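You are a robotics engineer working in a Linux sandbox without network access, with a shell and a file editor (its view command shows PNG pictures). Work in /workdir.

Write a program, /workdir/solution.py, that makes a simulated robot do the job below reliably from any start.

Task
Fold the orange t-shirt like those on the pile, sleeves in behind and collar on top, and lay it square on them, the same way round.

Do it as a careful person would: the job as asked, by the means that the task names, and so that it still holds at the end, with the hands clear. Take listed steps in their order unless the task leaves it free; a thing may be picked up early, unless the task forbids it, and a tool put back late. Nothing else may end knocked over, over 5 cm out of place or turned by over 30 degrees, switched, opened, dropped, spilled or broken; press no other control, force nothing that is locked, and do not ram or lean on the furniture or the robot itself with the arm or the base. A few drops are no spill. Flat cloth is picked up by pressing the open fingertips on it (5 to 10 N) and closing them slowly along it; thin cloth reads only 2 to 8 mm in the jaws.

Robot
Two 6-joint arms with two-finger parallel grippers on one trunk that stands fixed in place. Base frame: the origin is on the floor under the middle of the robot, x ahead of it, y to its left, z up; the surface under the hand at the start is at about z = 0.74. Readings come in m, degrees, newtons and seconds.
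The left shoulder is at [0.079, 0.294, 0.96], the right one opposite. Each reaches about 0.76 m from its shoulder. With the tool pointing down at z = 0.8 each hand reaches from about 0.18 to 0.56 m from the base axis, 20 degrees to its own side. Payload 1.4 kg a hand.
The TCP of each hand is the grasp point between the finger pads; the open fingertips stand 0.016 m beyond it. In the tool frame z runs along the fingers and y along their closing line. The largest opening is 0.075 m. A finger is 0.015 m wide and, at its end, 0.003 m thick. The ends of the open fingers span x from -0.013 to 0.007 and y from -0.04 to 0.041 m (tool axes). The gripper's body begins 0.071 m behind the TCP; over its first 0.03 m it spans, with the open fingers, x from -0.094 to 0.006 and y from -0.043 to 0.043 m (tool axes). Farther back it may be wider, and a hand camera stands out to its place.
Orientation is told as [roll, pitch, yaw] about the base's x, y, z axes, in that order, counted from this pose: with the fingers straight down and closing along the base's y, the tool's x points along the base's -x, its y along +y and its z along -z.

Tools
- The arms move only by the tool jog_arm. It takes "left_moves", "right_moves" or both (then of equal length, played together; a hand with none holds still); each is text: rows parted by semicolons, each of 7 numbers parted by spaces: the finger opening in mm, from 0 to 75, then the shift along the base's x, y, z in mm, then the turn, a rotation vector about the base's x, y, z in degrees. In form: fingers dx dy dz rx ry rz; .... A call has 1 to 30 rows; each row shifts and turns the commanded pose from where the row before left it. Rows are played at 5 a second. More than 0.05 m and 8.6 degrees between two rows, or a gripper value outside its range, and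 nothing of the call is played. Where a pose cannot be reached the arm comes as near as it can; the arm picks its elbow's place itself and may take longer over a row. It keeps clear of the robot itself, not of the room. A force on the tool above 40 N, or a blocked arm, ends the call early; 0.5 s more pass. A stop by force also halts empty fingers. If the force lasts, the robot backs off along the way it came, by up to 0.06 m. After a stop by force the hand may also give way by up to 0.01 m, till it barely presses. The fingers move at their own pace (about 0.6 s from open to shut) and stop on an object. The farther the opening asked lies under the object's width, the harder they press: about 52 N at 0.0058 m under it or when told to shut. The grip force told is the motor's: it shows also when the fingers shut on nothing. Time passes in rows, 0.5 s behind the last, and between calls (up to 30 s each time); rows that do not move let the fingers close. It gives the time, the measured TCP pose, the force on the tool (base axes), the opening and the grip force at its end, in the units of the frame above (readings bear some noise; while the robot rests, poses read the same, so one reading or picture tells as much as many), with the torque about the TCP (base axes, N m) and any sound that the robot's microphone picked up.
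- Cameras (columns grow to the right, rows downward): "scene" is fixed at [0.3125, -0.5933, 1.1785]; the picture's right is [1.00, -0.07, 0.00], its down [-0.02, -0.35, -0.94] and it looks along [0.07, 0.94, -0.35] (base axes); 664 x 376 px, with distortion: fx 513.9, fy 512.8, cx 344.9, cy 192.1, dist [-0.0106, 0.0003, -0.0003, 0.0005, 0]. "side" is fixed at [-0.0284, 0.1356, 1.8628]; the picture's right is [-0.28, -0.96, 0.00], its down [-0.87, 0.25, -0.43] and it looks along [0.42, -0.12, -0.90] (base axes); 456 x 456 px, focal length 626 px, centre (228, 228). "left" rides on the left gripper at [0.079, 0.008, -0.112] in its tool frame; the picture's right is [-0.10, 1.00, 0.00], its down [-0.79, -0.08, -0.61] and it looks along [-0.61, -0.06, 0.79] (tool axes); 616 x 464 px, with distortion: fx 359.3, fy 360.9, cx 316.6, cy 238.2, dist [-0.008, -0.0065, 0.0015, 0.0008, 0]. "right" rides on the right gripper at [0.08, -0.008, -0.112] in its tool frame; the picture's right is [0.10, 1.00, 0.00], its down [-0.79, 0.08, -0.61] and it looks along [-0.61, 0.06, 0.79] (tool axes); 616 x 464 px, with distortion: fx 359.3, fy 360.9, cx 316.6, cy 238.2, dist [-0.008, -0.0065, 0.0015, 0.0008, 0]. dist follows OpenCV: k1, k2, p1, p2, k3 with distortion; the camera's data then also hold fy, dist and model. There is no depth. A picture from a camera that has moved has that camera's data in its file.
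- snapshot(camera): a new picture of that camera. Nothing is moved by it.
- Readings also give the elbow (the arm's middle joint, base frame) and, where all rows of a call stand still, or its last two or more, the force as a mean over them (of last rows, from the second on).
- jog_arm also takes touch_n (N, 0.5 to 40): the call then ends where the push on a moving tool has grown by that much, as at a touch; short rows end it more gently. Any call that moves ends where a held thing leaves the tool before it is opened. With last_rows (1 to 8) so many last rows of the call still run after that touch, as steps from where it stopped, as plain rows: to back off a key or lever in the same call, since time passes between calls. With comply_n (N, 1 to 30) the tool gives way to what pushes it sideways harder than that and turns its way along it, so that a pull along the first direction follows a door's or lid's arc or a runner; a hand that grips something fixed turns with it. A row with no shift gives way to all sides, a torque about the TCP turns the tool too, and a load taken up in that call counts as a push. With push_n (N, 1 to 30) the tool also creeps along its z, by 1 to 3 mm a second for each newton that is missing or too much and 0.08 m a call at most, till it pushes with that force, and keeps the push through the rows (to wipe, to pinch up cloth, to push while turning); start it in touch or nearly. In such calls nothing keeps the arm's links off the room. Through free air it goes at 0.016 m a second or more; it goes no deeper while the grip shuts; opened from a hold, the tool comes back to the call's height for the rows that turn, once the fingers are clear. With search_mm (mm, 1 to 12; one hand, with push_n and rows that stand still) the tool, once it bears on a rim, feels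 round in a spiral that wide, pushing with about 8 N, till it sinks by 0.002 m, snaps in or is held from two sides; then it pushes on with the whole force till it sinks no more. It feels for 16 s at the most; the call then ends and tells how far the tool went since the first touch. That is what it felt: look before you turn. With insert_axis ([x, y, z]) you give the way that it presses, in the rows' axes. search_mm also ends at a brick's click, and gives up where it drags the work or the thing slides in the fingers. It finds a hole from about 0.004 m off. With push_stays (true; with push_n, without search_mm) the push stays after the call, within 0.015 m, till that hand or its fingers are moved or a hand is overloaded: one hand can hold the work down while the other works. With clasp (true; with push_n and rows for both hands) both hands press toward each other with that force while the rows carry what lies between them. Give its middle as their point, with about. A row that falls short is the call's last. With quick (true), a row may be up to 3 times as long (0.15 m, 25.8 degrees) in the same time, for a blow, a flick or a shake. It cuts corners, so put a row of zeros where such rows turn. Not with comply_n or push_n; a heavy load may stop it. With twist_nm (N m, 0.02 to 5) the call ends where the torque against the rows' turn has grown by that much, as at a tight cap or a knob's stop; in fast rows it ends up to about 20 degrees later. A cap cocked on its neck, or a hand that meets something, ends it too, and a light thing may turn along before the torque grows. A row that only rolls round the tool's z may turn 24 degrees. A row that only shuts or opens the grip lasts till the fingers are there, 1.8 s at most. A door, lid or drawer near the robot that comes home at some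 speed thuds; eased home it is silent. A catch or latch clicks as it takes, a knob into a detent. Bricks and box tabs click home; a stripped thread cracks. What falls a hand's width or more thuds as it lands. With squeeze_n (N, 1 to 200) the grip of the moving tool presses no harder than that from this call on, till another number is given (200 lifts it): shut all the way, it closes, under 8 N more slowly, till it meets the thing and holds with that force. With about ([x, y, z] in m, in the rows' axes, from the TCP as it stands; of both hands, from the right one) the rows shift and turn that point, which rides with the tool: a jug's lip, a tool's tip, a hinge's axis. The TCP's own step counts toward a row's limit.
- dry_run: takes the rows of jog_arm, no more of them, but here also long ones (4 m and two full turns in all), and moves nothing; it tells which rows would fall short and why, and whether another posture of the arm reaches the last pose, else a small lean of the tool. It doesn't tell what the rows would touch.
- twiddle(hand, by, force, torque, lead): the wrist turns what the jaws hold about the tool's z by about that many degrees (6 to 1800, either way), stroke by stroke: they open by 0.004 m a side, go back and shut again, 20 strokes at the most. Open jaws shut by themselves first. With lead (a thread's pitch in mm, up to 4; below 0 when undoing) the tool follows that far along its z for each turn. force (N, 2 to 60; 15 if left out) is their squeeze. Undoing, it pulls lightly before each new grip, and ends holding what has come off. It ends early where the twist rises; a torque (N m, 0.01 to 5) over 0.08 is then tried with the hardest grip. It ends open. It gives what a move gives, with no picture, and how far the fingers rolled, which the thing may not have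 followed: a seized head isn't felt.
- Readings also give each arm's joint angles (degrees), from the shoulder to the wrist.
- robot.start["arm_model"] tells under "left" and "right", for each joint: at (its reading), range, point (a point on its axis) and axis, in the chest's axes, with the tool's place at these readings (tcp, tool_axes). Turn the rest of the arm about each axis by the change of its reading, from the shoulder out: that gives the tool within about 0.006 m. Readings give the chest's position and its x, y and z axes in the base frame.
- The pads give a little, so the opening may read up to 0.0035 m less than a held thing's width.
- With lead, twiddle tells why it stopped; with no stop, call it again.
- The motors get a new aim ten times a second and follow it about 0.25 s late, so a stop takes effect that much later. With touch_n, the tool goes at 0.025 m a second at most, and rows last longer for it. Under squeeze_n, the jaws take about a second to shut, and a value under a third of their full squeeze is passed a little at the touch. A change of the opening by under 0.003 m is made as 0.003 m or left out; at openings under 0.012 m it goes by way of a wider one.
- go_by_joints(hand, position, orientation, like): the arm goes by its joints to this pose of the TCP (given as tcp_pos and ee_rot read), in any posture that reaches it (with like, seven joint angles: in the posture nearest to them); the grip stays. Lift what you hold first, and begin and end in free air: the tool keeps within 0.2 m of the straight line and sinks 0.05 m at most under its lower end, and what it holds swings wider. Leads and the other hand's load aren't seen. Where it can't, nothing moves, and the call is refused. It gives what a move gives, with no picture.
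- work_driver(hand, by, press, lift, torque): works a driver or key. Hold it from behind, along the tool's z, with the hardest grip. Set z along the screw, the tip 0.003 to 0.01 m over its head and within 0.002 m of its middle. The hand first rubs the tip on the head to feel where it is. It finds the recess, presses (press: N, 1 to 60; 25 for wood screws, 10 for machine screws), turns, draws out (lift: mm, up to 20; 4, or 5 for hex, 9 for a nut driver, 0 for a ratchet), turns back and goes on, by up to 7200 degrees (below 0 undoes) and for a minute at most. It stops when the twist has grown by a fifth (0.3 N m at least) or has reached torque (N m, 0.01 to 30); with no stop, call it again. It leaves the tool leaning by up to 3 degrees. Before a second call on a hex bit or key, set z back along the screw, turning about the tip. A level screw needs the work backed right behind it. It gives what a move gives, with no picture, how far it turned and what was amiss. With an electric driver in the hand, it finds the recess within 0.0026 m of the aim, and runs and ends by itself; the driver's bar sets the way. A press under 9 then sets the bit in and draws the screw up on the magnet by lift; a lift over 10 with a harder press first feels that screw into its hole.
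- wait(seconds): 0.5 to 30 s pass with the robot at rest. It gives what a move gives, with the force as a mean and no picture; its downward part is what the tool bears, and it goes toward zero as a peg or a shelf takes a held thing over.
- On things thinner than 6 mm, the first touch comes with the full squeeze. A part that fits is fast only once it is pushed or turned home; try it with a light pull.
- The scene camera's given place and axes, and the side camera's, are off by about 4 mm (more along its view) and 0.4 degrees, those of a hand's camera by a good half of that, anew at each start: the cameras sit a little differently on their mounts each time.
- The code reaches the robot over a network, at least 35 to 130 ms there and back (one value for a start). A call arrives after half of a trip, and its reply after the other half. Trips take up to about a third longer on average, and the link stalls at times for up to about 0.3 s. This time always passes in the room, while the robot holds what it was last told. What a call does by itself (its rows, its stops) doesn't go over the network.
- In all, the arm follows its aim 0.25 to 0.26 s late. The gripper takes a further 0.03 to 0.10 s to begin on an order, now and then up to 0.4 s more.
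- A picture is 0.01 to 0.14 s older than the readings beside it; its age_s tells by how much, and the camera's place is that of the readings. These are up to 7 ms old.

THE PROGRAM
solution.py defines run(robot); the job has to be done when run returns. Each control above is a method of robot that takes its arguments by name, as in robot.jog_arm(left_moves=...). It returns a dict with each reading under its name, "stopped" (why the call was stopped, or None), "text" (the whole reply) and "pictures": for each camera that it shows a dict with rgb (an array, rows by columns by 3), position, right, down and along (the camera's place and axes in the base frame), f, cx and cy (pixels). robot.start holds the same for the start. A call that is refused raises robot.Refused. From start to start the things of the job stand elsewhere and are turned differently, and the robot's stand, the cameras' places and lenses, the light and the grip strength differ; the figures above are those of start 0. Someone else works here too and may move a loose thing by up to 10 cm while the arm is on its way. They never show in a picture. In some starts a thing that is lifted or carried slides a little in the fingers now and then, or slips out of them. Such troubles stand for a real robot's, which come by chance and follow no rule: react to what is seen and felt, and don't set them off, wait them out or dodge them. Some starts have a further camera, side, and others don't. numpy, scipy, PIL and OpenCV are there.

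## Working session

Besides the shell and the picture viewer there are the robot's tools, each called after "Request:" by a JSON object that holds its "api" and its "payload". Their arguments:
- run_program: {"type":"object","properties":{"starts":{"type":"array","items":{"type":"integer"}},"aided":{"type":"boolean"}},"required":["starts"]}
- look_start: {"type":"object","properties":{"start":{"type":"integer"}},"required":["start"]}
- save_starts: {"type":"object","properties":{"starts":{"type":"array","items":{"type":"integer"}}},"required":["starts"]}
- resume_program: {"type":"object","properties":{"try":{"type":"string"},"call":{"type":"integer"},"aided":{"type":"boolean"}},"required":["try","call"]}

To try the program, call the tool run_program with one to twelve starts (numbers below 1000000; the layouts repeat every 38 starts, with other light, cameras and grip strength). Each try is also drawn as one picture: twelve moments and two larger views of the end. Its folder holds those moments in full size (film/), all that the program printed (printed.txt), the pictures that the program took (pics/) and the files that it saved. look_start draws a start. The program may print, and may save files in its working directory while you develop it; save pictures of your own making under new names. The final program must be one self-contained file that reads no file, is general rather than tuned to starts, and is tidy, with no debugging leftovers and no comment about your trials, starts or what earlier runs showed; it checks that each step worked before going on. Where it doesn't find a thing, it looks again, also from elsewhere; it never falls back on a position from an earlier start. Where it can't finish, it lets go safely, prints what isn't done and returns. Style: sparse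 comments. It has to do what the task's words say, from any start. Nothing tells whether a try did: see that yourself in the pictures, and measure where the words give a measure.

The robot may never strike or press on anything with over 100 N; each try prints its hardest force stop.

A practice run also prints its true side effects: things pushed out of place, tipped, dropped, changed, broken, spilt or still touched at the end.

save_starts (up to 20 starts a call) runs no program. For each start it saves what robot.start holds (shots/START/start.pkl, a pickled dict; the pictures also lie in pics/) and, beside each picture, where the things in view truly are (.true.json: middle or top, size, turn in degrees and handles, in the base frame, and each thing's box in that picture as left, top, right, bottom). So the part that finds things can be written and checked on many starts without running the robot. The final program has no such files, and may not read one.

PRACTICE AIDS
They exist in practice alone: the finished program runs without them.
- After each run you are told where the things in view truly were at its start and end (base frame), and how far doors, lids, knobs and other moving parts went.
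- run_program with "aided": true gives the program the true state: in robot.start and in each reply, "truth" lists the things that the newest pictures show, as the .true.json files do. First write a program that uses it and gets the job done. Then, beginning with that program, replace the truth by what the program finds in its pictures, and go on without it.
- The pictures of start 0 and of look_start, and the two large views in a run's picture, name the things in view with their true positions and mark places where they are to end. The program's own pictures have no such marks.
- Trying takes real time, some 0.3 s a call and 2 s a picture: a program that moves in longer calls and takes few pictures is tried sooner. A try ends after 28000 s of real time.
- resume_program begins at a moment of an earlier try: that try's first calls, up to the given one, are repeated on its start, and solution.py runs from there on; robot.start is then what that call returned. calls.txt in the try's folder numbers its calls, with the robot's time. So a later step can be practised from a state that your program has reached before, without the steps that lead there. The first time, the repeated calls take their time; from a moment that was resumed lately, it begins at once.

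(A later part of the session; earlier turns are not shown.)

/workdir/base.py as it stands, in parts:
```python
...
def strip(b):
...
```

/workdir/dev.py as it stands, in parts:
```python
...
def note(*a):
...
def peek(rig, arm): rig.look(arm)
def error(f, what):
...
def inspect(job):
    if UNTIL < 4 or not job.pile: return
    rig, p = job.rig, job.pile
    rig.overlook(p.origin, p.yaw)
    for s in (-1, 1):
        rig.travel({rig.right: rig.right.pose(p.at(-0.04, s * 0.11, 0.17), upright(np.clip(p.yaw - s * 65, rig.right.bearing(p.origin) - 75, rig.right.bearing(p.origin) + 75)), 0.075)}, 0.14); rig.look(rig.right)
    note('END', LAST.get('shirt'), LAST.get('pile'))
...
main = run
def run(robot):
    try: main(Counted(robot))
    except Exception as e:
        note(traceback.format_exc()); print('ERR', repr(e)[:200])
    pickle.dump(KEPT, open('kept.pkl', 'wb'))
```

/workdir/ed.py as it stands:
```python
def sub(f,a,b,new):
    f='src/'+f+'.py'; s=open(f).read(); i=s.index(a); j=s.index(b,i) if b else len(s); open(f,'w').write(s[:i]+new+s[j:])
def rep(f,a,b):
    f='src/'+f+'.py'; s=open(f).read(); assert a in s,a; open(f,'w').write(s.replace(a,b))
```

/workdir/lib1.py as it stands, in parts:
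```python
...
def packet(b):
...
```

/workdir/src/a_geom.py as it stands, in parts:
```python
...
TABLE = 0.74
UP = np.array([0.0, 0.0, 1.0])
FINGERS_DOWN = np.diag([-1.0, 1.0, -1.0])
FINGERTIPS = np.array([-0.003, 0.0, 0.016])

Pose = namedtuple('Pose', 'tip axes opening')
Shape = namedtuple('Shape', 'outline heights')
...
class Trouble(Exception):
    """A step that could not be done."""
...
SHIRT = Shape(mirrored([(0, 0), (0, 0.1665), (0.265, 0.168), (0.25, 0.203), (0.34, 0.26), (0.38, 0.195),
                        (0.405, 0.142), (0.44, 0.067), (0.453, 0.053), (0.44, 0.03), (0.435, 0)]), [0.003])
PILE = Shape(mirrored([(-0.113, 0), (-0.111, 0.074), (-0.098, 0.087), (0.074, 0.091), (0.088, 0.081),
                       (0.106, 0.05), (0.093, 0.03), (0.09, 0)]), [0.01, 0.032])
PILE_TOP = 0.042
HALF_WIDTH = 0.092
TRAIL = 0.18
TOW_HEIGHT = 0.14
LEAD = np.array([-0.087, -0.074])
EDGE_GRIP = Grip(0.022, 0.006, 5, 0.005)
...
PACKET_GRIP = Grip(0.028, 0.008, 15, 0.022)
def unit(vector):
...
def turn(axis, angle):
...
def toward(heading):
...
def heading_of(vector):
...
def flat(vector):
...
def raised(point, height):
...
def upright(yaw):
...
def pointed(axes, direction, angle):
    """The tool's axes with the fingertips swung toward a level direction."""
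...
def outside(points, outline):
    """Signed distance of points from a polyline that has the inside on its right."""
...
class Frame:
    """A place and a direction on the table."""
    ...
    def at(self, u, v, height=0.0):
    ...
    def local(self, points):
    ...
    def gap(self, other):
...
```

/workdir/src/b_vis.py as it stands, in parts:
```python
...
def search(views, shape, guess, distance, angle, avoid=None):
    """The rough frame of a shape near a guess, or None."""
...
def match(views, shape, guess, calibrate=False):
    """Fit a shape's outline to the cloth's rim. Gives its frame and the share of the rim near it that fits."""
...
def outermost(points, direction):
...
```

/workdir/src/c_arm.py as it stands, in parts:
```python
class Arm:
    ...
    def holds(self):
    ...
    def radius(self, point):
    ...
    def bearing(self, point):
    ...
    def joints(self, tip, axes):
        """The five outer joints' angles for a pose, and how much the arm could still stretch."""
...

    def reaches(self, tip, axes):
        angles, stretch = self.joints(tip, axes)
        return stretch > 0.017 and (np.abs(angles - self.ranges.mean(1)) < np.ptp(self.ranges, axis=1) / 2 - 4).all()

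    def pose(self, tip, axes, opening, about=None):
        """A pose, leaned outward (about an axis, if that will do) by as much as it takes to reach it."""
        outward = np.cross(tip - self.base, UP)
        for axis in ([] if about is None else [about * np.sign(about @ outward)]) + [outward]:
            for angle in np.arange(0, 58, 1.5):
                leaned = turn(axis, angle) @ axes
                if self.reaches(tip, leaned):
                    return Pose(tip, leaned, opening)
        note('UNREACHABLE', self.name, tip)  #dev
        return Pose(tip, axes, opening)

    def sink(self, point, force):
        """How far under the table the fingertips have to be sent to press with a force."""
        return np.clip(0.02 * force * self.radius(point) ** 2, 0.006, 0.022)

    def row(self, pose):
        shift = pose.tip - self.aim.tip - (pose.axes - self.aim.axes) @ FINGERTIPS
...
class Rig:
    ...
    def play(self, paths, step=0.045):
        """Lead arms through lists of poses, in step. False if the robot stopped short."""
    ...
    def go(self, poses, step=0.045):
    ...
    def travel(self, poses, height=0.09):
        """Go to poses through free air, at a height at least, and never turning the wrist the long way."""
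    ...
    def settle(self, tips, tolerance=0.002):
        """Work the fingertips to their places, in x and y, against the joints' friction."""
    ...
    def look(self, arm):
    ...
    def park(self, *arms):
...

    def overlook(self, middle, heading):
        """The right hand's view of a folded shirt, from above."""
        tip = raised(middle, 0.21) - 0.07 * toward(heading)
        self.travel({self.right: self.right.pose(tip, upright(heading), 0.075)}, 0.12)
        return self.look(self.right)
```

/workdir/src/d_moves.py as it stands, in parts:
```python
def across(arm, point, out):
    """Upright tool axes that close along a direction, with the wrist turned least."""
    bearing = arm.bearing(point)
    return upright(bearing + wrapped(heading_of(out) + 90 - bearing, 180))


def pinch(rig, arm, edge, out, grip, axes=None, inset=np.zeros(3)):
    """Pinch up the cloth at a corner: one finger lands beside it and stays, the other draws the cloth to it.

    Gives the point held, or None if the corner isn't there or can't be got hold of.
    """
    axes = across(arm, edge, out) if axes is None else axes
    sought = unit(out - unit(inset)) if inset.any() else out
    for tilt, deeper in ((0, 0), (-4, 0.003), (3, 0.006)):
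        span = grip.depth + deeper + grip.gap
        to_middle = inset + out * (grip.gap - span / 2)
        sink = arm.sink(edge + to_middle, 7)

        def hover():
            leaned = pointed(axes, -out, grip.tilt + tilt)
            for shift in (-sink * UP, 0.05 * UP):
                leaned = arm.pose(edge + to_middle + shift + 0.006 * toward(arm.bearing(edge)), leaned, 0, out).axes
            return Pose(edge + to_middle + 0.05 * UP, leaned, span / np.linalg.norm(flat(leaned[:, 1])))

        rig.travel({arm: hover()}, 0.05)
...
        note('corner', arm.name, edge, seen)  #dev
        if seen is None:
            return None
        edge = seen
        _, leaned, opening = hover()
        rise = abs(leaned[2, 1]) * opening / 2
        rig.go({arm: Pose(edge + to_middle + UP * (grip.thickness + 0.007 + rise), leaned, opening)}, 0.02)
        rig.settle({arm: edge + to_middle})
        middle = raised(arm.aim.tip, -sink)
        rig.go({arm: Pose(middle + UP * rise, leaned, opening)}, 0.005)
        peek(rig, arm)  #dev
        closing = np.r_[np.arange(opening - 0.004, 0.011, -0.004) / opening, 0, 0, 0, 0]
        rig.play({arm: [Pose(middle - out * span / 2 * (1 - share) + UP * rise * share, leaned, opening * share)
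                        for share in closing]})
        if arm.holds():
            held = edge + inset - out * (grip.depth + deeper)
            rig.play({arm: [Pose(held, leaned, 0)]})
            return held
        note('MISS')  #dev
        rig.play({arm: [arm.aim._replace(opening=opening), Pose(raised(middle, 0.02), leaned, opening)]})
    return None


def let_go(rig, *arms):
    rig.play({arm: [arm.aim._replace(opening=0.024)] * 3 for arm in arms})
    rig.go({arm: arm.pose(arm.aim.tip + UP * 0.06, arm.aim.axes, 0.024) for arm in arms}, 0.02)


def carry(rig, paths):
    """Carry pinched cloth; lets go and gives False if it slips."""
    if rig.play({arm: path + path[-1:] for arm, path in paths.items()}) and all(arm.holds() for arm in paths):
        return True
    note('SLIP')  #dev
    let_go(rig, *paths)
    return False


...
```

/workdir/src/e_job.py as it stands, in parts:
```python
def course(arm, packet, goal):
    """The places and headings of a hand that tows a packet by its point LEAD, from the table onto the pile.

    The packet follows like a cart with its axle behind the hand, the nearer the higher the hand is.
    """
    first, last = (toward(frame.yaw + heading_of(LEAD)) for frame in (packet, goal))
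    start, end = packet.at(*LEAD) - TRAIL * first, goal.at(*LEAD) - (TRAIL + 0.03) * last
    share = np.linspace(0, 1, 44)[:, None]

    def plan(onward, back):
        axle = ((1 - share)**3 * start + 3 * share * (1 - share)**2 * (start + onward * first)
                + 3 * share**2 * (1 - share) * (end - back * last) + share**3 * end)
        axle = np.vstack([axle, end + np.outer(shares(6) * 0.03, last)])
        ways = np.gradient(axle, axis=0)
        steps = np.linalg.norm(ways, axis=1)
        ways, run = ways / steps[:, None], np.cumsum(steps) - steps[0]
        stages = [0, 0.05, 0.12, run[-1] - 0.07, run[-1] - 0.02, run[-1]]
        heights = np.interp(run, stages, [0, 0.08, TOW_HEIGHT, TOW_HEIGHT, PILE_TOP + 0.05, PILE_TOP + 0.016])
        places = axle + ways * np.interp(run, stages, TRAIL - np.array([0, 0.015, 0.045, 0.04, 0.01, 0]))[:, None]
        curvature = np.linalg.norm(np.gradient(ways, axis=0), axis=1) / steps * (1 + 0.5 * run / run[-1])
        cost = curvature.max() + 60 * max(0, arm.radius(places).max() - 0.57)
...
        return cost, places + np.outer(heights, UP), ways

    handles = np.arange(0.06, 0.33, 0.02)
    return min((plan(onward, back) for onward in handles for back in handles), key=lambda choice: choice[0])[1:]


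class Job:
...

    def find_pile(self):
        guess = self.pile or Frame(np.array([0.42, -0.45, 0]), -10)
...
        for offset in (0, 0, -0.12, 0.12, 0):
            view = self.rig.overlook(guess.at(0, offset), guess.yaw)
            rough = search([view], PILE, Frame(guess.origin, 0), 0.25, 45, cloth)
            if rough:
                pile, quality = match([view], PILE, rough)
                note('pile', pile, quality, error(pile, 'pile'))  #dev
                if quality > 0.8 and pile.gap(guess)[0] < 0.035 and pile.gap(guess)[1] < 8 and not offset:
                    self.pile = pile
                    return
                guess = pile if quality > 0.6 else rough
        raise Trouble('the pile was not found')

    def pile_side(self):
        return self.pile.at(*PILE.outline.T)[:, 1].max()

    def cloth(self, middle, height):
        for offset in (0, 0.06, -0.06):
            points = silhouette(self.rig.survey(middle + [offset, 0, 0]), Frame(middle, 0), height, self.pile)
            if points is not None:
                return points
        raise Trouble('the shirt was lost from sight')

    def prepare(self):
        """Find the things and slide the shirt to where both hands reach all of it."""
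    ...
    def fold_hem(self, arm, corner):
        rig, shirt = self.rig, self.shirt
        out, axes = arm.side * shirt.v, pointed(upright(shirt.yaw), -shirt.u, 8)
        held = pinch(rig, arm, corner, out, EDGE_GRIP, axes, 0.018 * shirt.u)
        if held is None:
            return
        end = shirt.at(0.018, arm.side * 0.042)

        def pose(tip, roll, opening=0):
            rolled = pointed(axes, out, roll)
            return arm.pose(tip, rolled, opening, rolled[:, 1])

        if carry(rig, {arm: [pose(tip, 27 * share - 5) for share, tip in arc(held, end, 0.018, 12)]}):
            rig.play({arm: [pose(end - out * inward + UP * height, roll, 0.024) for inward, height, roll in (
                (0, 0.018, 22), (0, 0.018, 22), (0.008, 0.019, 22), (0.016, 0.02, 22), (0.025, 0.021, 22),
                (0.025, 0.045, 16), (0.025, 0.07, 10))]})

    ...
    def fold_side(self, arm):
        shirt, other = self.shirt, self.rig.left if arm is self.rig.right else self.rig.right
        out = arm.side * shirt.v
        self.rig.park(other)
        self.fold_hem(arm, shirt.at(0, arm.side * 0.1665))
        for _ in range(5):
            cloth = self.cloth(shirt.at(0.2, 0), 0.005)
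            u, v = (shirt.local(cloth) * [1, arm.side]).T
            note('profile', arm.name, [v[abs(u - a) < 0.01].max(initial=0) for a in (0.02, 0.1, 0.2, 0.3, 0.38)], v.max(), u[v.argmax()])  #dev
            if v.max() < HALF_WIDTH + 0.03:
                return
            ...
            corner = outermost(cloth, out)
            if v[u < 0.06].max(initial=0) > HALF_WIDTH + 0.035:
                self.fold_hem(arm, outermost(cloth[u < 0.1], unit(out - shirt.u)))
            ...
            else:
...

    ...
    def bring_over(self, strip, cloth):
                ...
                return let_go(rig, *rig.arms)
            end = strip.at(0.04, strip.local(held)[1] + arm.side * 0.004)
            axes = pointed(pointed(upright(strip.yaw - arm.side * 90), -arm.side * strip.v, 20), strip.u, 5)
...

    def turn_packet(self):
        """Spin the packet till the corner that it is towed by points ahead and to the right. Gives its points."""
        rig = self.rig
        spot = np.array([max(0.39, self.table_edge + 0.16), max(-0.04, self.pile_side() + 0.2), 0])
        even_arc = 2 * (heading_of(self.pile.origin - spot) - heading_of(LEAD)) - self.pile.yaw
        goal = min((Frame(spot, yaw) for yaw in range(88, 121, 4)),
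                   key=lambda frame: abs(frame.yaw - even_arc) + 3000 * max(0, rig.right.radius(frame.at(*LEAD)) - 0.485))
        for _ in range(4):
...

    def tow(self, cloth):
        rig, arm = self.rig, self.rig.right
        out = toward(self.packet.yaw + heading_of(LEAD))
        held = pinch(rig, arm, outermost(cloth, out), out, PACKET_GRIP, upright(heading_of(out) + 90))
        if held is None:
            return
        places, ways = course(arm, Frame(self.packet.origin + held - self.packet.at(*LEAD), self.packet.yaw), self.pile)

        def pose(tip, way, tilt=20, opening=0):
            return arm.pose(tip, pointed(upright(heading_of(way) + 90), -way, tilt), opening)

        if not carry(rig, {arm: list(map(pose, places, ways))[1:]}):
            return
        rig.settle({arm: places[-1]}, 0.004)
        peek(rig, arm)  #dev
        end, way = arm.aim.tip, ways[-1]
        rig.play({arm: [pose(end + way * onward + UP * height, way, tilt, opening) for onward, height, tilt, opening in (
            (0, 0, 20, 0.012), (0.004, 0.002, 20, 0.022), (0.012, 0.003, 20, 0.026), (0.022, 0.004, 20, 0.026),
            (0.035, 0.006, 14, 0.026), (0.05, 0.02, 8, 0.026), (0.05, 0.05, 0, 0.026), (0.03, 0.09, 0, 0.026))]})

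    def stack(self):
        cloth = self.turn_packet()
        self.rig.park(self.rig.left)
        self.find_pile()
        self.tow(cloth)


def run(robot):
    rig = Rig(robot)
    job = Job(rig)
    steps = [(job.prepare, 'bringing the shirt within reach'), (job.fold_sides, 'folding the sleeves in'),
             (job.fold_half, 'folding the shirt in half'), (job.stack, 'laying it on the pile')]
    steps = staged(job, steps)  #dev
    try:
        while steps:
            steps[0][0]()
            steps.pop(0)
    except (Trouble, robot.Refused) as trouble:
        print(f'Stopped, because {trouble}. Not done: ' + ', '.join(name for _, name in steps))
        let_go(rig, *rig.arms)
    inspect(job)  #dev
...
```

```bash
cd /workdir; python3 - <<'E'
from ed import *
J='e_job'
rep('a_geom',"FINGERTIPS = np.array([-0.003, 0.0, 0.016])\n","FINGERTIPS = np.array([-0.003, 0.0, 0.016])\nCAMERA = np.array([0.082, 0.0, -0.128])\n")
rep('a_geom',"HALF_WIDTH = 0.092","HALF_WIDTH = 0.086")
rep('a_geom',"LEAD = np.array([-0.087, -0.074])","LEAD = np.array([-0.091, -0.079])")
sub('c_arm',"    def reaches","    def sink",'''    def reaches(self, tip, axes):
        angles, stretch = self.joints(tip, axes)
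        free = np.abs(angles - self.ranges.mean(1)) < np.ptp(self.ranges, axis=1) / 2 - 4
        return stretch > 0.017 and free.all() and max(tip[2] - TABLE, 0) + axes[2] @ CAMERA > 0.028

    def pose(self, tip, axes, opening, about=None):
        """A pose within reach: leaned outward (about an axis, if that will do), and drawn nearer if need be."""
        outward = toward(self.bearing(tip))
        level = np.cross(outward, UP)
        for short in np.arange(0, 0.2, 0.004):
            for axis in ([] if about is None or short else [about * np.copysign(1, about @ level)]) + [level]:
                for angle in np.arange(0, 56, 1.5):
                    pose = Pose(tip - short * outward, turn(axis, angle) @ axes, opening)
                    if self.reaches(pose.tip, pose.axes):
                        if short: note('SHORT', self.name, tip, short)  #dev
                        return pose
        note('UNREACHABLE', self.name, tip)  #dev
        return Pose(tip, axes, opening)

''')
sub('c_arm',"    def overlook","\n\ndef across" if 0 else None,'''    def overlook(self, point, heading, height):
        """The right hand's view from above a point."""
        self.travel({self.right: self.right.pose(raised(point, height), upright(heading), 0.075)}, 0.12)
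        return self.look(self.right)


''')
sub('d_moves',"def pinch","def let_go",'''def pinch(rig, arm, edge, out, grip, axes=None, inset=np.zeros(3)):
    """Pinch up the cloth at a corner: one finger lands beside it and stays, the other draws the cloth to it.

    Gives the point held, or None if the corner isn't there or can't be got hold of.
    A corner that lies on the pile has no outline to look for.
    """
    axes = across(arm, edge, out) if axes is None else axes
    sought = unit(out - unit(inset)) if inset.any() else out
    level = edge[2] - TABLE
    for tilt, deeper in ((0, 0), (-4, 0.003), (3, 0.006)):
        span = grip.depth + deeper + grip.gap
        to_middle = inset + out * (grip.gap - span / 2)
        sink, spare = arm.sink(edge + to_middle, 7), 0.006 * toward(arm.bearing(edge))

        def hover():
            low = arm.pose(edge + to_middle + spare - sink * UP, pointed(axes, -out, grip.tilt + tilt), 0, out)
            tip, leaned, _ = arm.pose(raised(low.tip, level + 0.05), low.axes, 0, out)
            return Pose(tip - spare, leaned, span / np.linalg.norm(flat(leaned[:, 1])))

        rig.travel({arm: hover()}, level + 0.05)
        if level < 0.01:
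            seen = rig.look(arm).corner(edge, sought, grip.thickness)
            note('corner', arm.name, edge, seen)  #dev
            if seen is None:
                return None
            edge = seen
        middle, leaned, opening = hover()
        rise = abs(leaned[2, 1]) * opening / 2
        rig.go({arm: Pose(raised(middle, level + grip.thickness + 0.007 + rise), leaned, opening)}, 0.02)
        rig.settle({arm: middle})
        pressed = raised(arm.aim.tip, level - sink)
        rig.go({arm: Pose(pressed + UP * rise, leaned, opening)}, 0.005)
        peek(rig, arm)  #dev
        closing = np.r_[np.arange(opening - 0.004, 0.011, -0.004) / opening, 0, 0, 0, 0]
        rig.play({arm: [Pose(pressed - out * span / 2 * (1 - share) + UP * rise * share, leaned, opening * share)
                        for share in closing]})
        if arm.holds():
            held = raised(middle - out * span / 2, level)
            rig.play({arm: [Pose(held, leaned, 0)]})
            return held
        note('MISS')  #dev
        rig.play({arm: [arm.aim._replace(opening=opening), Pose(raised(pressed, level + 0.02), leaned, opening)]})
    return None


''')
sub('d_moves',"def carry","def arc",'''def progress(arm, path):
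    return np.argmin([np.linalg.norm(pose.tip - arm.tip) for pose in path])


def carry(rig, paths):
    """Carry pinched cloth. If that fails, a hand that still holds it lays it back, and False is given."""
    if rig.play({arm: path + path[-1:] for arm, path in paths.items()}) and all(arm.holds() for arm in paths):
        return True
    note('SLIP')  #dev
    for arm, path in paths.items():
        if arm.holds():
            rig.play({arm: path[progress(arm, path)::-1]})
    let_go(rig, *paths)
    return False


''')
rep(J,"TRAIL - np.array([0, 0.015, 0.045, 0.04, 0.01, 0])","TRAIL - np.array([0, 0.025, 0.075, 0.07, 0.02, 0])")
rep(J,'''        cost = curvature.max() + 60 * max(0, arm.radius(places).max() - 0.57)
        places = arm.base + (places - arm.base) * np.minimum(1, 0.645 / arm.radius(places))[:, None]
        return cost, places + np.outer(heights, UP), ways
''','''        cost = curvature.max() + 60 * max(0, arm.radius(places).max() - 0.57)
        return cost, places + np.outer(heights, UP), ways, axle + TRAIL * ways
''')
rep(J,'''    """The places and headings of a hand that tows a packet by its point LEAD, from the table onto the pile.

    The packet follows like a cart with its axle behind the hand, the nearer the higher the hand is.
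''','''    """The way of a hand that tows a packet by its point LEAD from the table onto the pile.

    The packet follows like a cart with its axle behind the hand, the nearer the higher the hand is.
    Gives the hand's places and headings, and where the point would come to lie if it were dropped.
''')
sub(J,"    def find_pile","    def pile_side",'''    def find_pile(self):
        guess = self.pile or Frame(np.array([0.42, -0.45, 0]), -10)
        cloth = (self.packet, PILE) if self.packet else (self.shirt, SHIRT)
        for offset in (0, 0, -0.12, 0.12, 0, 0):
            view = self.rig.overlook(guess.at(-0.07, offset), guess.yaw, 0.21)
            rough = search([view], PILE, Frame(guess.origin, 0), 0.25, 45, cloth)
            if rough:
                pile, quality = match([view], PILE, rough)
                note('pile', pile, quality, error(pile, 'pile'))  #dev
                if quality > 0.8 and np.less(pile.gap(guess), (0.035, 8)).all() and not offset:
                    self.pile = pile
                    return
                guess = pile if quality > 0.6 else rough
        raise Trouble('the pile was not found')

    def sight_pile(self):
        """Find the pile again, and then from close by, where the arm's own errors cancel."""
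        for _ in range(3):
            self.find_pile()
            pile, quality = match([self.rig.overlook(self.pile.at(-0.06, -0.035), self.pile.yaw, 0.1)], PILE, self.pile)
            note('pile', pile, quality, error(pile, 'pile'))  #dev
            if quality > 0.6 and np.less(pile.gap(self.pile), (0.03, 6)).all():
                self.pile = pile
                return

''')
rep(J,"arm.side * 0.042)","arm.side * (2 * HALF_WIDTH - 0.14))")
rep(J,"end = strip.at(0.04, ","end = strip.at(0.032, ")
rep(J,"v.max() < HALF_WIDTH + 0.03:","v.max() < HALF_WIDTH + 0.035:")
rep(J,"> HALF_WIDTH + 0.035:","> HALF_WIDTH + 0.04:")
rep(J,"[max(0.39, self.table_edge + 0.16), max(-0.04, self.pile_side() + 0.2), 0]","[max(0.37, self.table_edge + 0.15), max(-0.06, self.pile_side() + 0.2), 0]")
rep(J,"- 0.485))","- 0.47))")
sub(J,"    def tow","def run(robot)",'''    def tow(self, cloth):
        """Draw the packet onto the pile by a corner of its fold. False if that corner wasn't got hold of."""
        rig, arm = self.rig, self.rig.right

        def take(corner, way):
            return pinch(rig, arm, corner, way, PACKET_GRIP, upright(heading_of(way) + 90))

        def pose(tip, way, tilt=20, opening=0):
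            return arm.pose(tip, pointed(upright(heading_of(way) + 90), -way, tilt), opening)

        way = toward(self.packet.yaw + heading_of(LEAD))
        held = take(outermost(cloth, way), way)
        if held is None:
            return False
        places, ways, drops = course(arm, Frame(self.packet.origin + held - self.packet.at(*LEAD), self.packet.yaw), self.pile)
        path, done = list(map(pose, places, ways)), 1
        for _ in range(4):
            if rig.play({arm: path[done:] + path[-1:]}, 0.02) and arm.holds():
                break
            note('SLIP')  #dev
            done = progress(arm, path)
            if not arm.holds():
                on_pile = outside(self.pile.local(drops[done:done + 1]), PILE.outline)[0] < 0.01
                corner = raised(drops[done] + ways[done] * PACKET_GRIP.depth, PILE_TOP if on_pile else 0)
                if take(corner, ways[done]) is None:
                    raise Trouble('the folded shirt slipped from the hand')
        else:
            raise Trouble('the folded shirt could not be drawn onto the pile')
        rig.settle({arm: places[-1]}, 0.004)
        peek(rig, arm)  #dev
        end, way = arm.aim.tip, ways[-1]
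        rig.play({arm: [pose(end + way * onward + UP * height, way, tilt, opening) for onward, height, tilt, opening in (
            (0, 0, 20, 0.012), (0.004, 0.002, 20, 0.022), (0.012, 0.003, 20, 0.026), (0.022, 0.004, 20, 0.026),
            (0.035, 0.006, 14, 0.026), (0.05, 0.02, 8, 0.026), (0.05, 0.05, 0, 0.026), (0.03, 0.09, 0, 0.026))]})
        return True

    def stack(self):
        for _ in range(3):
            cloth = self.turn_packet()
            self.rig.park(self.rig.left)
            self.sight_pile()
            if self.tow(cloth):
                return
        raise Trouble('the folded shirt could not be got hold of')


''')
E
sed -i 's/rig.overlook(p.origin, p.yaw)/rig.overlook(p.at(-0.07, 0), p.yaw, 0.21)/' dev.py; python3 build.py; python3 mock2.py 0 6 1 13 37 2>&1 | cut -c1-260 | grep -v "'pinch', 'bring_over'" | tail -20
```

```text
0 sim 209 calls 128 pics 46 cpu 5 []
6 sim 215 calls 129 pics 46 cpu 5 []
1 sim 226 calls 137 pics 48 cpu 4 []
13 sim 191 calls 121 pics 45 cpu 4 []
  37 37 ['go', 'pinch', 'fold_in'] camera right 4 [ 0.489 -0.184  0.815]
  37 39 ['pinch', 'fold_in', 'new'] camera right 0 [ 0.489 -0.182  0.805]
37 sim 226 calls 137 pics 48 cpu 5 []
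```

```bash
cd /workdir && wc -l src/* solution.py && cat src/e_job.py
```

```text
  127 src/a_geom.py
  176 src/b_vis.py
  170 src/c_arm.py
  121 src/d_moves.py
  281 src/e_job.py
  950 solution.py
 1825 total
def course(arm, packet, goal):
    """The way of a hand that tows a packet by its point LEAD from the table onto the pile.

    The packet follows like a cart with its axle behind the hand, the nearer the higher the hand is.
    Gives the hand's places and headings, and where the point would come to lie if it were dropped.
    """
    first, last = (toward(frame.yaw + heading_of(LEAD)) for frame in (packet, goal))
    start, end = packet.at(*LEAD) - TRAIL * first, goal.at(*LEAD) - (TRAIL + 0.03) * last
    share = np.linspace(0, 1, 44)[:, None]

    def plan(onward, back):
        axle = ((1 - share)**3 * start + 3 * share * (1 - share)**2 * (start + onward * first)
                + 3 * share**2 * (1 - share) * (end - back * last) + share**3 * end)
        axle = np.vstack([axle, end + np.outer(shares(6) * 0.03, last)])
        ways = np.gradient(axle, axis=0)
        steps = np.linalg.norm(ways, axis=1)
        ways, run = ways / steps[:, None], np.cumsum(steps) - steps[0]
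        stages = [0, 0.05, 0.12, run[-1] - 0.07, run[-1] - 0.02, run[-1]]
        heights = np.interp(run, stages, [0, 0.08, TOW_HEIGHT, TOW_HEIGHT, PILE_TOP + 0.05, PILE_TOP + 0.016])
        places = axle + ways * np.interp(run, stages, TRAIL - np.array([0, 0.025, 0.075, 0.07, 0.02, 0]))[:, None]
        curvature = np.linalg.norm(np.gradient(ways, axis=0), axis=1) / steps * (1 + 0.5 * run / run[-1])
        cost = curvature.max() + 60 * max(0, arm.radius(places).max() - 0.57)
        return cost, places + np.outer(heights, UP), ways, axle + TRAIL * ways

    handles = np.arange(0.06, 0.33, 0.02)
    return min((plan(onward, back) for onward in handles for back in handles), key=lambda choice: choice[0])[1:]


class Job:
    def __init__(self, rig):
        self.rig = rig
        self.shirt = self.packet = self.pile = self.table_edge = None

    def find_shirt(self, views):
        guess = self.shirt or Frame(np.array([0.27, 0, 0]), 0)
        for offset in (0, 0.1, -0.1, 0):
            rough = search(views, SHIRT, guess, 0.3, 45) if views else guess
            views = self.rig.survey(rough.at(0.18, 0) if rough else guess.at(0.18, offset))
            rough = search(views, SHIRT, rough or guess, 0.2, 45)
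            if rough:
                self.shirt, quality = match(views, SHIRT, rough, calibrate=True)
                note('shirt', self.shirt, quality, [arm.skew for arm in self.rig.arms], error(self.shirt, 'shirt'))  #dev
                if quality > 0.7:
                    return views
            views += self.rig.look_round()
        raise Trouble('the shirt was not found lying flat')

    def find_pile(self):
        guess = self.pile or Frame(np.array([0.42, -0.45, 0]), -10)
        cloth = (self.packet, PILE) if self.packet else (self.shirt, SHIRT)
        for offset in (0, 0, -0.12, 0.12, 0, 0):
            view = self.rig.overlook(guess.at(-0.07, offset), guess.yaw, 0.21)
            rough = search([view], PILE, Frame(guess.origin, 0), 0.25, 45, cloth)
            if rough:
                pile, quality = match([view], PILE, rough)
                note('pile', pile, quality, error(pile, 'pile'))  #dev
                if quality > 0.8 and np.less(pile.gap(guess), (0.035, 8)).all() and not offset:
                    self.pile = pile
                    return
                guess = pile if quality > 0.6 else rough
        raise Trouble('the pile was not found')

    def sight_pile(self):
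        """Find the pile again, and then from close by, where the arm's own errors cancel."""
        for _ in range(3):
            self.find_pile()
            pile, quality = match([self.rig.overlook(self.pile.at(-0.06, -0.035), self.pile.yaw, 0.1)], PILE, self.pile)
            note('pile', pile, quality, error(pile, 'pile'))  #dev
            if quality > 0.6 and np.less(pile.gap(self.pile), (0.03, 6)).all():
                self.pile = pile
                return

    def pile_side(self):
        return self.pile.at(*PILE.outline.T)[:, 1].max()

    def cloth(self, middle, height):
        for offset in (0, 0.06, -0.06):
            points = silhouette(self.rig.survey(middle + [offset, 0, 0]), Frame(middle, 0), height, self.pile)
            if points is not None:
                return points
        raise Trouble('the shirt was lost from sight')

    def prepare(self):
        """Find the things and slide the shirt to where both hands reach all of it."""
        views = self.find_shirt([View(picture, getattr(self.rig, name, None))
                                 for name, picture in self.rig.robot.start['pictures'].items()])
        self.table_edge = table_edge(views + self.rig.look_round(), self.shirt.at(*SHIRT.outline.T)[:, 0].min())
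        self.find_pile()
        goal = Frame(np.array([max(0.23, self.table_edge + 0.004), max(0, self.pile_side() + 0.275), 0]), 0)
        note('edge', self.table_edge, 'goal', goal)  #dev
        for distance, angle in ((0.012, 3), (0.02, 4), (0.025, 5), (0.03, 6), (0.03, 6)):
            if np.less(self.shirt.gap(goal), (distance, angle)).all():
                return
            drag(self.rig, self.shirt, goal)
            self.shirt = goal
            self.find_shirt([])
        raise Trouble('the shirt could not be slid within reach')

    def fold_hem(self, arm, corner):
        rig, shirt = self.rig, self.shirt
        out, axes = arm.side * shirt.v, pointed(upright(shirt.yaw), -shirt.u, 8)
        held = pinch(rig, arm, corner, out, EDGE_GRIP, axes, 0.018 * shirt.u)
        if held is None:
            return
        end = shirt.at(0.018, arm.side * (2 * HALF_WIDTH - 0.14))

        def pose(tip, roll, opening=0):
            rolled = pointed(axes, out, roll)
            return arm.pose(tip, rolled, opening, rolled[:, 1])

        if carry(rig, {arm: [pose(tip, 27 * share - 5) for share, tip in arc(held, end, 0.018, 12)]}):
            rig.play({arm: [pose(end - out * inward + UP * height, roll, 0.024) for inward, height, roll in (
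                (0, 0.018, 22), (0, 0.018, 22), (0.008, 0.019, 22), (0.016, 0.02, 22), (0.025, 0.021, 22),
                (0.025, 0.045, 16), (0.025, 0.07, 10))]})

    def fold_in(self, arm, corner, end):
        """Lay a corner that lies outside the fold line onto the shirt's back, and stroke it flat."""
        rig, shirt = self.rig, self.shirt
        out = arm.side * shirt.v
        held = pinch(rig, arm, corner, out, EDGE_GRIP)
        if held is None:
            return

        def pose(tip, roll, opening=0):
            rolled = pointed(upright(shirt.yaw), out, roll)
            return arm.pose(tip, rolled, opening, rolled[:, 1])

        if carry(rig, {arm: [pose(tip, 20 * share - 5) for share, tip in arc(held, end, 0.02, 20)]}):
            rig.play({arm: [pose(end - out * inward + UP * height, roll, opening) for inward, height, roll, opening in (
                (0.004, 0.02, 13, 0.008), (0.008, 0.02, 12, 0.016), (0.012, 0.02, 10, 0.024), (0.018, 0.012, 8, 0.024),
                (0.028, 0.008, 4, 0.024), (0.04, 0.008, 0, 0.024), (0.04, 0.008, 0, 0.024), (0.045, 0.023, 0, 0.024),
                (0.04, 0.045, 0, 0.024), (0.025, 0.08, 0, 0.024))]})

    def fold_side(self, arm):
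        shirt, other = self.shirt, self.rig.left if arm is self.rig.right else self.rig.right
        out = arm.side * shirt.v
        self.rig.park(other)
        self.fold_hem(arm, shirt.at(0, arm.side * 0.1665))
        for _ in range(5):
            cloth = self.cloth(shirt.at(0.2, 0), 0.005)
            u, v = (shirt.local(cloth) * [1, arm.side]).T
            note('profile', arm.name, [v[abs(u - a) < 0.01].max(initial=0) for a in (0.02, 0.1, 0.2, 0.3, 0.38)], v.max(), u[v.argmax()])  #dev
            if v.max() < HALF_WIDTH + 0.035:
                return
            self.rig.park(other)
            corner = outermost(cloth, out)
            if v[u < 0.06].max(initial=0) > HALF_WIDTH + 0.04:
                self.fold_hem(arm, outermost(cloth[u < 0.1], unit(out - shirt.u)))
            elif v.max() > 0.19:
                self.fold_in(arm, corner, shirt.at(0.336, arm.side * (2 * HALF_WIDTH - 0.223)))
            else:
                self.fold_in(arm, corner, corner - out * (2 * (v.max() - HALF_WIDTH) - EDGE_GRIP.depth))
        raise Trouble(f'the {arm.name} side could not be folded in')

    def fold_sides(self):
        self.fold_side(self.rig.right)
        shirt, quality = match([self.rig.look(arm) for arm in self.rig.arms], Shape(SHIRT.outline[:11], SHIRT.heights),
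                               self.shirt)
        note('left half', shirt, quality, shirt.gap(self.shirt))  #dev
        if quality > 0.6:
            self.shirt = shirt
        self.fold_side(self.rig.left)

    def fold_half(self):
        """Bring the shoulders over to the hem, which turns the chest and the collar up."""
        rig = self.rig
        middle = self.shirt.at(0.22, 0)
        for _ in range(4):
            cloth = self.cloth(middle, 0.006)
            frame, size = box(cloth, 0)
            middle = frame.origin
            note('strip', frame, size)  #dev
            if size[0] < 0.3:
                self.packet = Frame(middle, frame.yaw + 180)
                return
            if abs(middle[1]) > 0.035:
                rig.park(rig.right)
                shove(rig, rig.left, middle, middle * [1, 0, 1])
                middle = middle * [1, 0, 1]
                continue
            u, v = frame.local(cloth).T
            self.bring_over(Frame(frame.at(np.percentile(u[abs(v) < 0.07], 0.5), 0), frame.yaw), cloth)
        raise Trouble('the shirt could not be folded in half')

    def bring_over(self, strip, cloth):
        rig = self.rig
        rig.travel({arm: arm.pose(strip.at(0.3, arm.side * 0.17, 0.11), upright(strip.yaw - arm.side * 32), 0.03)
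                    for arm in rig.arms})
        paths, ends = {}, {}
        for arm in rig.arms:
            out = toward(strip.yaw + arm.side * 58)
            held = pinch(rig, arm, outermost(cloth, out) + 0.008 * len(paths) * strip.u, out, SHOULDER_GRIP)
            if held is None:
                return let_go(rig, *rig.arms)
            end = strip.at(0.032, strip.local(held)[1] + arm.side * 0.004)
            axes = pointed(pointed(upright(strip.yaw - arm.side * 90), -arm.side * strip.v, 20), strip.u, 5)
            paths[arm] = [arm.pose(tip, blend(arm.aim.axes, axes, share), 0) for share, tip in arc(held, end, 0.028, 26)]
            ends[arm] = [Pose(end - strip.u * onward + UP * height, axes, opening) for onward, height, opening in (
                (0.003, 0.028, 0.01), (0.007, 0.028, 0.018), (0.012, 0.028, 0.024), (0.02, 0.022, 0.024),
                (0.032, 0.022, 0.024), (0.04, 0.032, 0.024), (0.04, 0.07, 0.024), (0.02, 0.11, 0.024))]
        if carry(rig, paths):
            rig.play(ends)

    def turn_packet(self):
        """Spin the packet till the corner that it is towed by points ahead and to the right. Gives its points."""
        rig = self.rig
        spot = np.array([max(0.37, self.table_edge + 0.15), max(-0.06, self.pile_side() + 0.2), 0])
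        even_arc = 2 * (heading_of(self.pile.origin - spot) - heading_of(LEAD)) - self.pile.yaw
        goal = min((Frame(spot, yaw) for yaw in range(88, 121, 4)),
                   key=lambda frame: abs(frame.yaw - even_arc) + 3000 * max(0, rig.right.radius(frame.at(*LEAD)) - 0.47))
        for _ in range(4):
            rig.park(rig.left)
            shove(rig, rig.right, self.packet.origin, goal.origin, wrapped(goal.yaw - self.packet.yaw) / 0.85)
            cloth = self.cloth(goal.origin, 0.012)
            self.packet, size = box(cloth, goal.yaw)
            note('packet', self.packet, size, error(self.packet, 'packet'))  #dev
            if np.less(self.packet.gap(goal), (0.05, 22)).all():
                return cloth
        raise Trouble('the folded shirt could not be turned')

    def tow(self, cloth):
        """Draw the packet onto the pile by a corner of its fold. False if that corner wasn't got hold of."""
        rig, arm = self.rig, self.rig.right

        def take(corner, way):
            return pinch(rig, arm, corner, way, PACKET_GRIP, upright(heading_of(way) + 90))

        def pose(tip, way, tilt=20, opening=0):
            return arm.pose(tip, pointed(upright(heading_of(way) + 90), -way, tilt), opening)

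        way = toward(self.packet.yaw + heading_of(LEAD))
        held = take(outermost(cloth, way), way)
        if held is None:
            return False
        places, ways, drops = course(arm, Frame(self.packet.origin + held - self.packet.at(*LEAD), self.packet.yaw), self.pile)
        path, done = list(map(pose, places, ways)), 1
        for _ in range(4):
            if rig.play({arm: path[done:] + path[-1:]}, 0.02) and arm.holds():
                break
            note('SLIP')  #dev
            done = progress(arm, path)
            if not arm.holds():
                on_pile = outside(self.pile.local(drops[done:done + 1]), PILE.outline)[0] < 0.01
                corner = raised(drops[done] + ways[done] * PACKET_GRIP.depth, PILE_TOP if on_pile else 0)
                if take(corner, ways[done]) is None:
                    raise Trouble('the folded shirt slipped from the hand')
        else:
            raise Trouble('the folded shirt could not be drawn onto the pile')
        rig.settle({arm: places[-1]}, 0.004)
        peek(rig, arm)  #dev
        end, way = arm.aim.tip, ways[-1]
        rig.play({arm: [pose(end + way * onward + UP * height, way, tilt, opening) for onward, height, tilt, opening in (
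            (0, 0, 20, 0.012), (0.004, 0.002, 20, 0.022), (0.012, 0.003, 20, 0.026), (0.022, 0.004, 20, 0.026),
            (0.035, 0.006, 14, 0.026), (0.05, 0.02, 8, 0.026), (0.05, 0.05, 0, 0.026), (0.03, 0.09, 0, 0.026))]})
        return True

    def stack(self):
        for _ in range(3):
            cloth = self.turn_packet()
            self.rig.park(self.rig.left)
            self.sight_pile()
            if self.tow(cloth):
                return
        raise Trouble('the folded shirt could not be got hold of')


def run(robot):
    rig = Rig(robot)
    job = Job(rig)
    steps = [(job.prepare, 'bringing the shirt within reach'), (job.fold_sides, 'folding the sleeves in'),
             (job.fold_half, 'folding the shirt in half'), (job.stack, 'laying it on the pile')]
    steps = staged(job, steps)  #dev
    try:
        while steps:
            steps[0][0]()
            steps.pop(0)
    except (Trouble, robot.Refused) as trouble:
        print(f'Stopped, because {trouble}. Not done: ' + ', '.join(name for _, name in steps))
        let_go(rig, *rig.arms)
    inspect(job)  #dev
    rig.park(*rig.arms)
```

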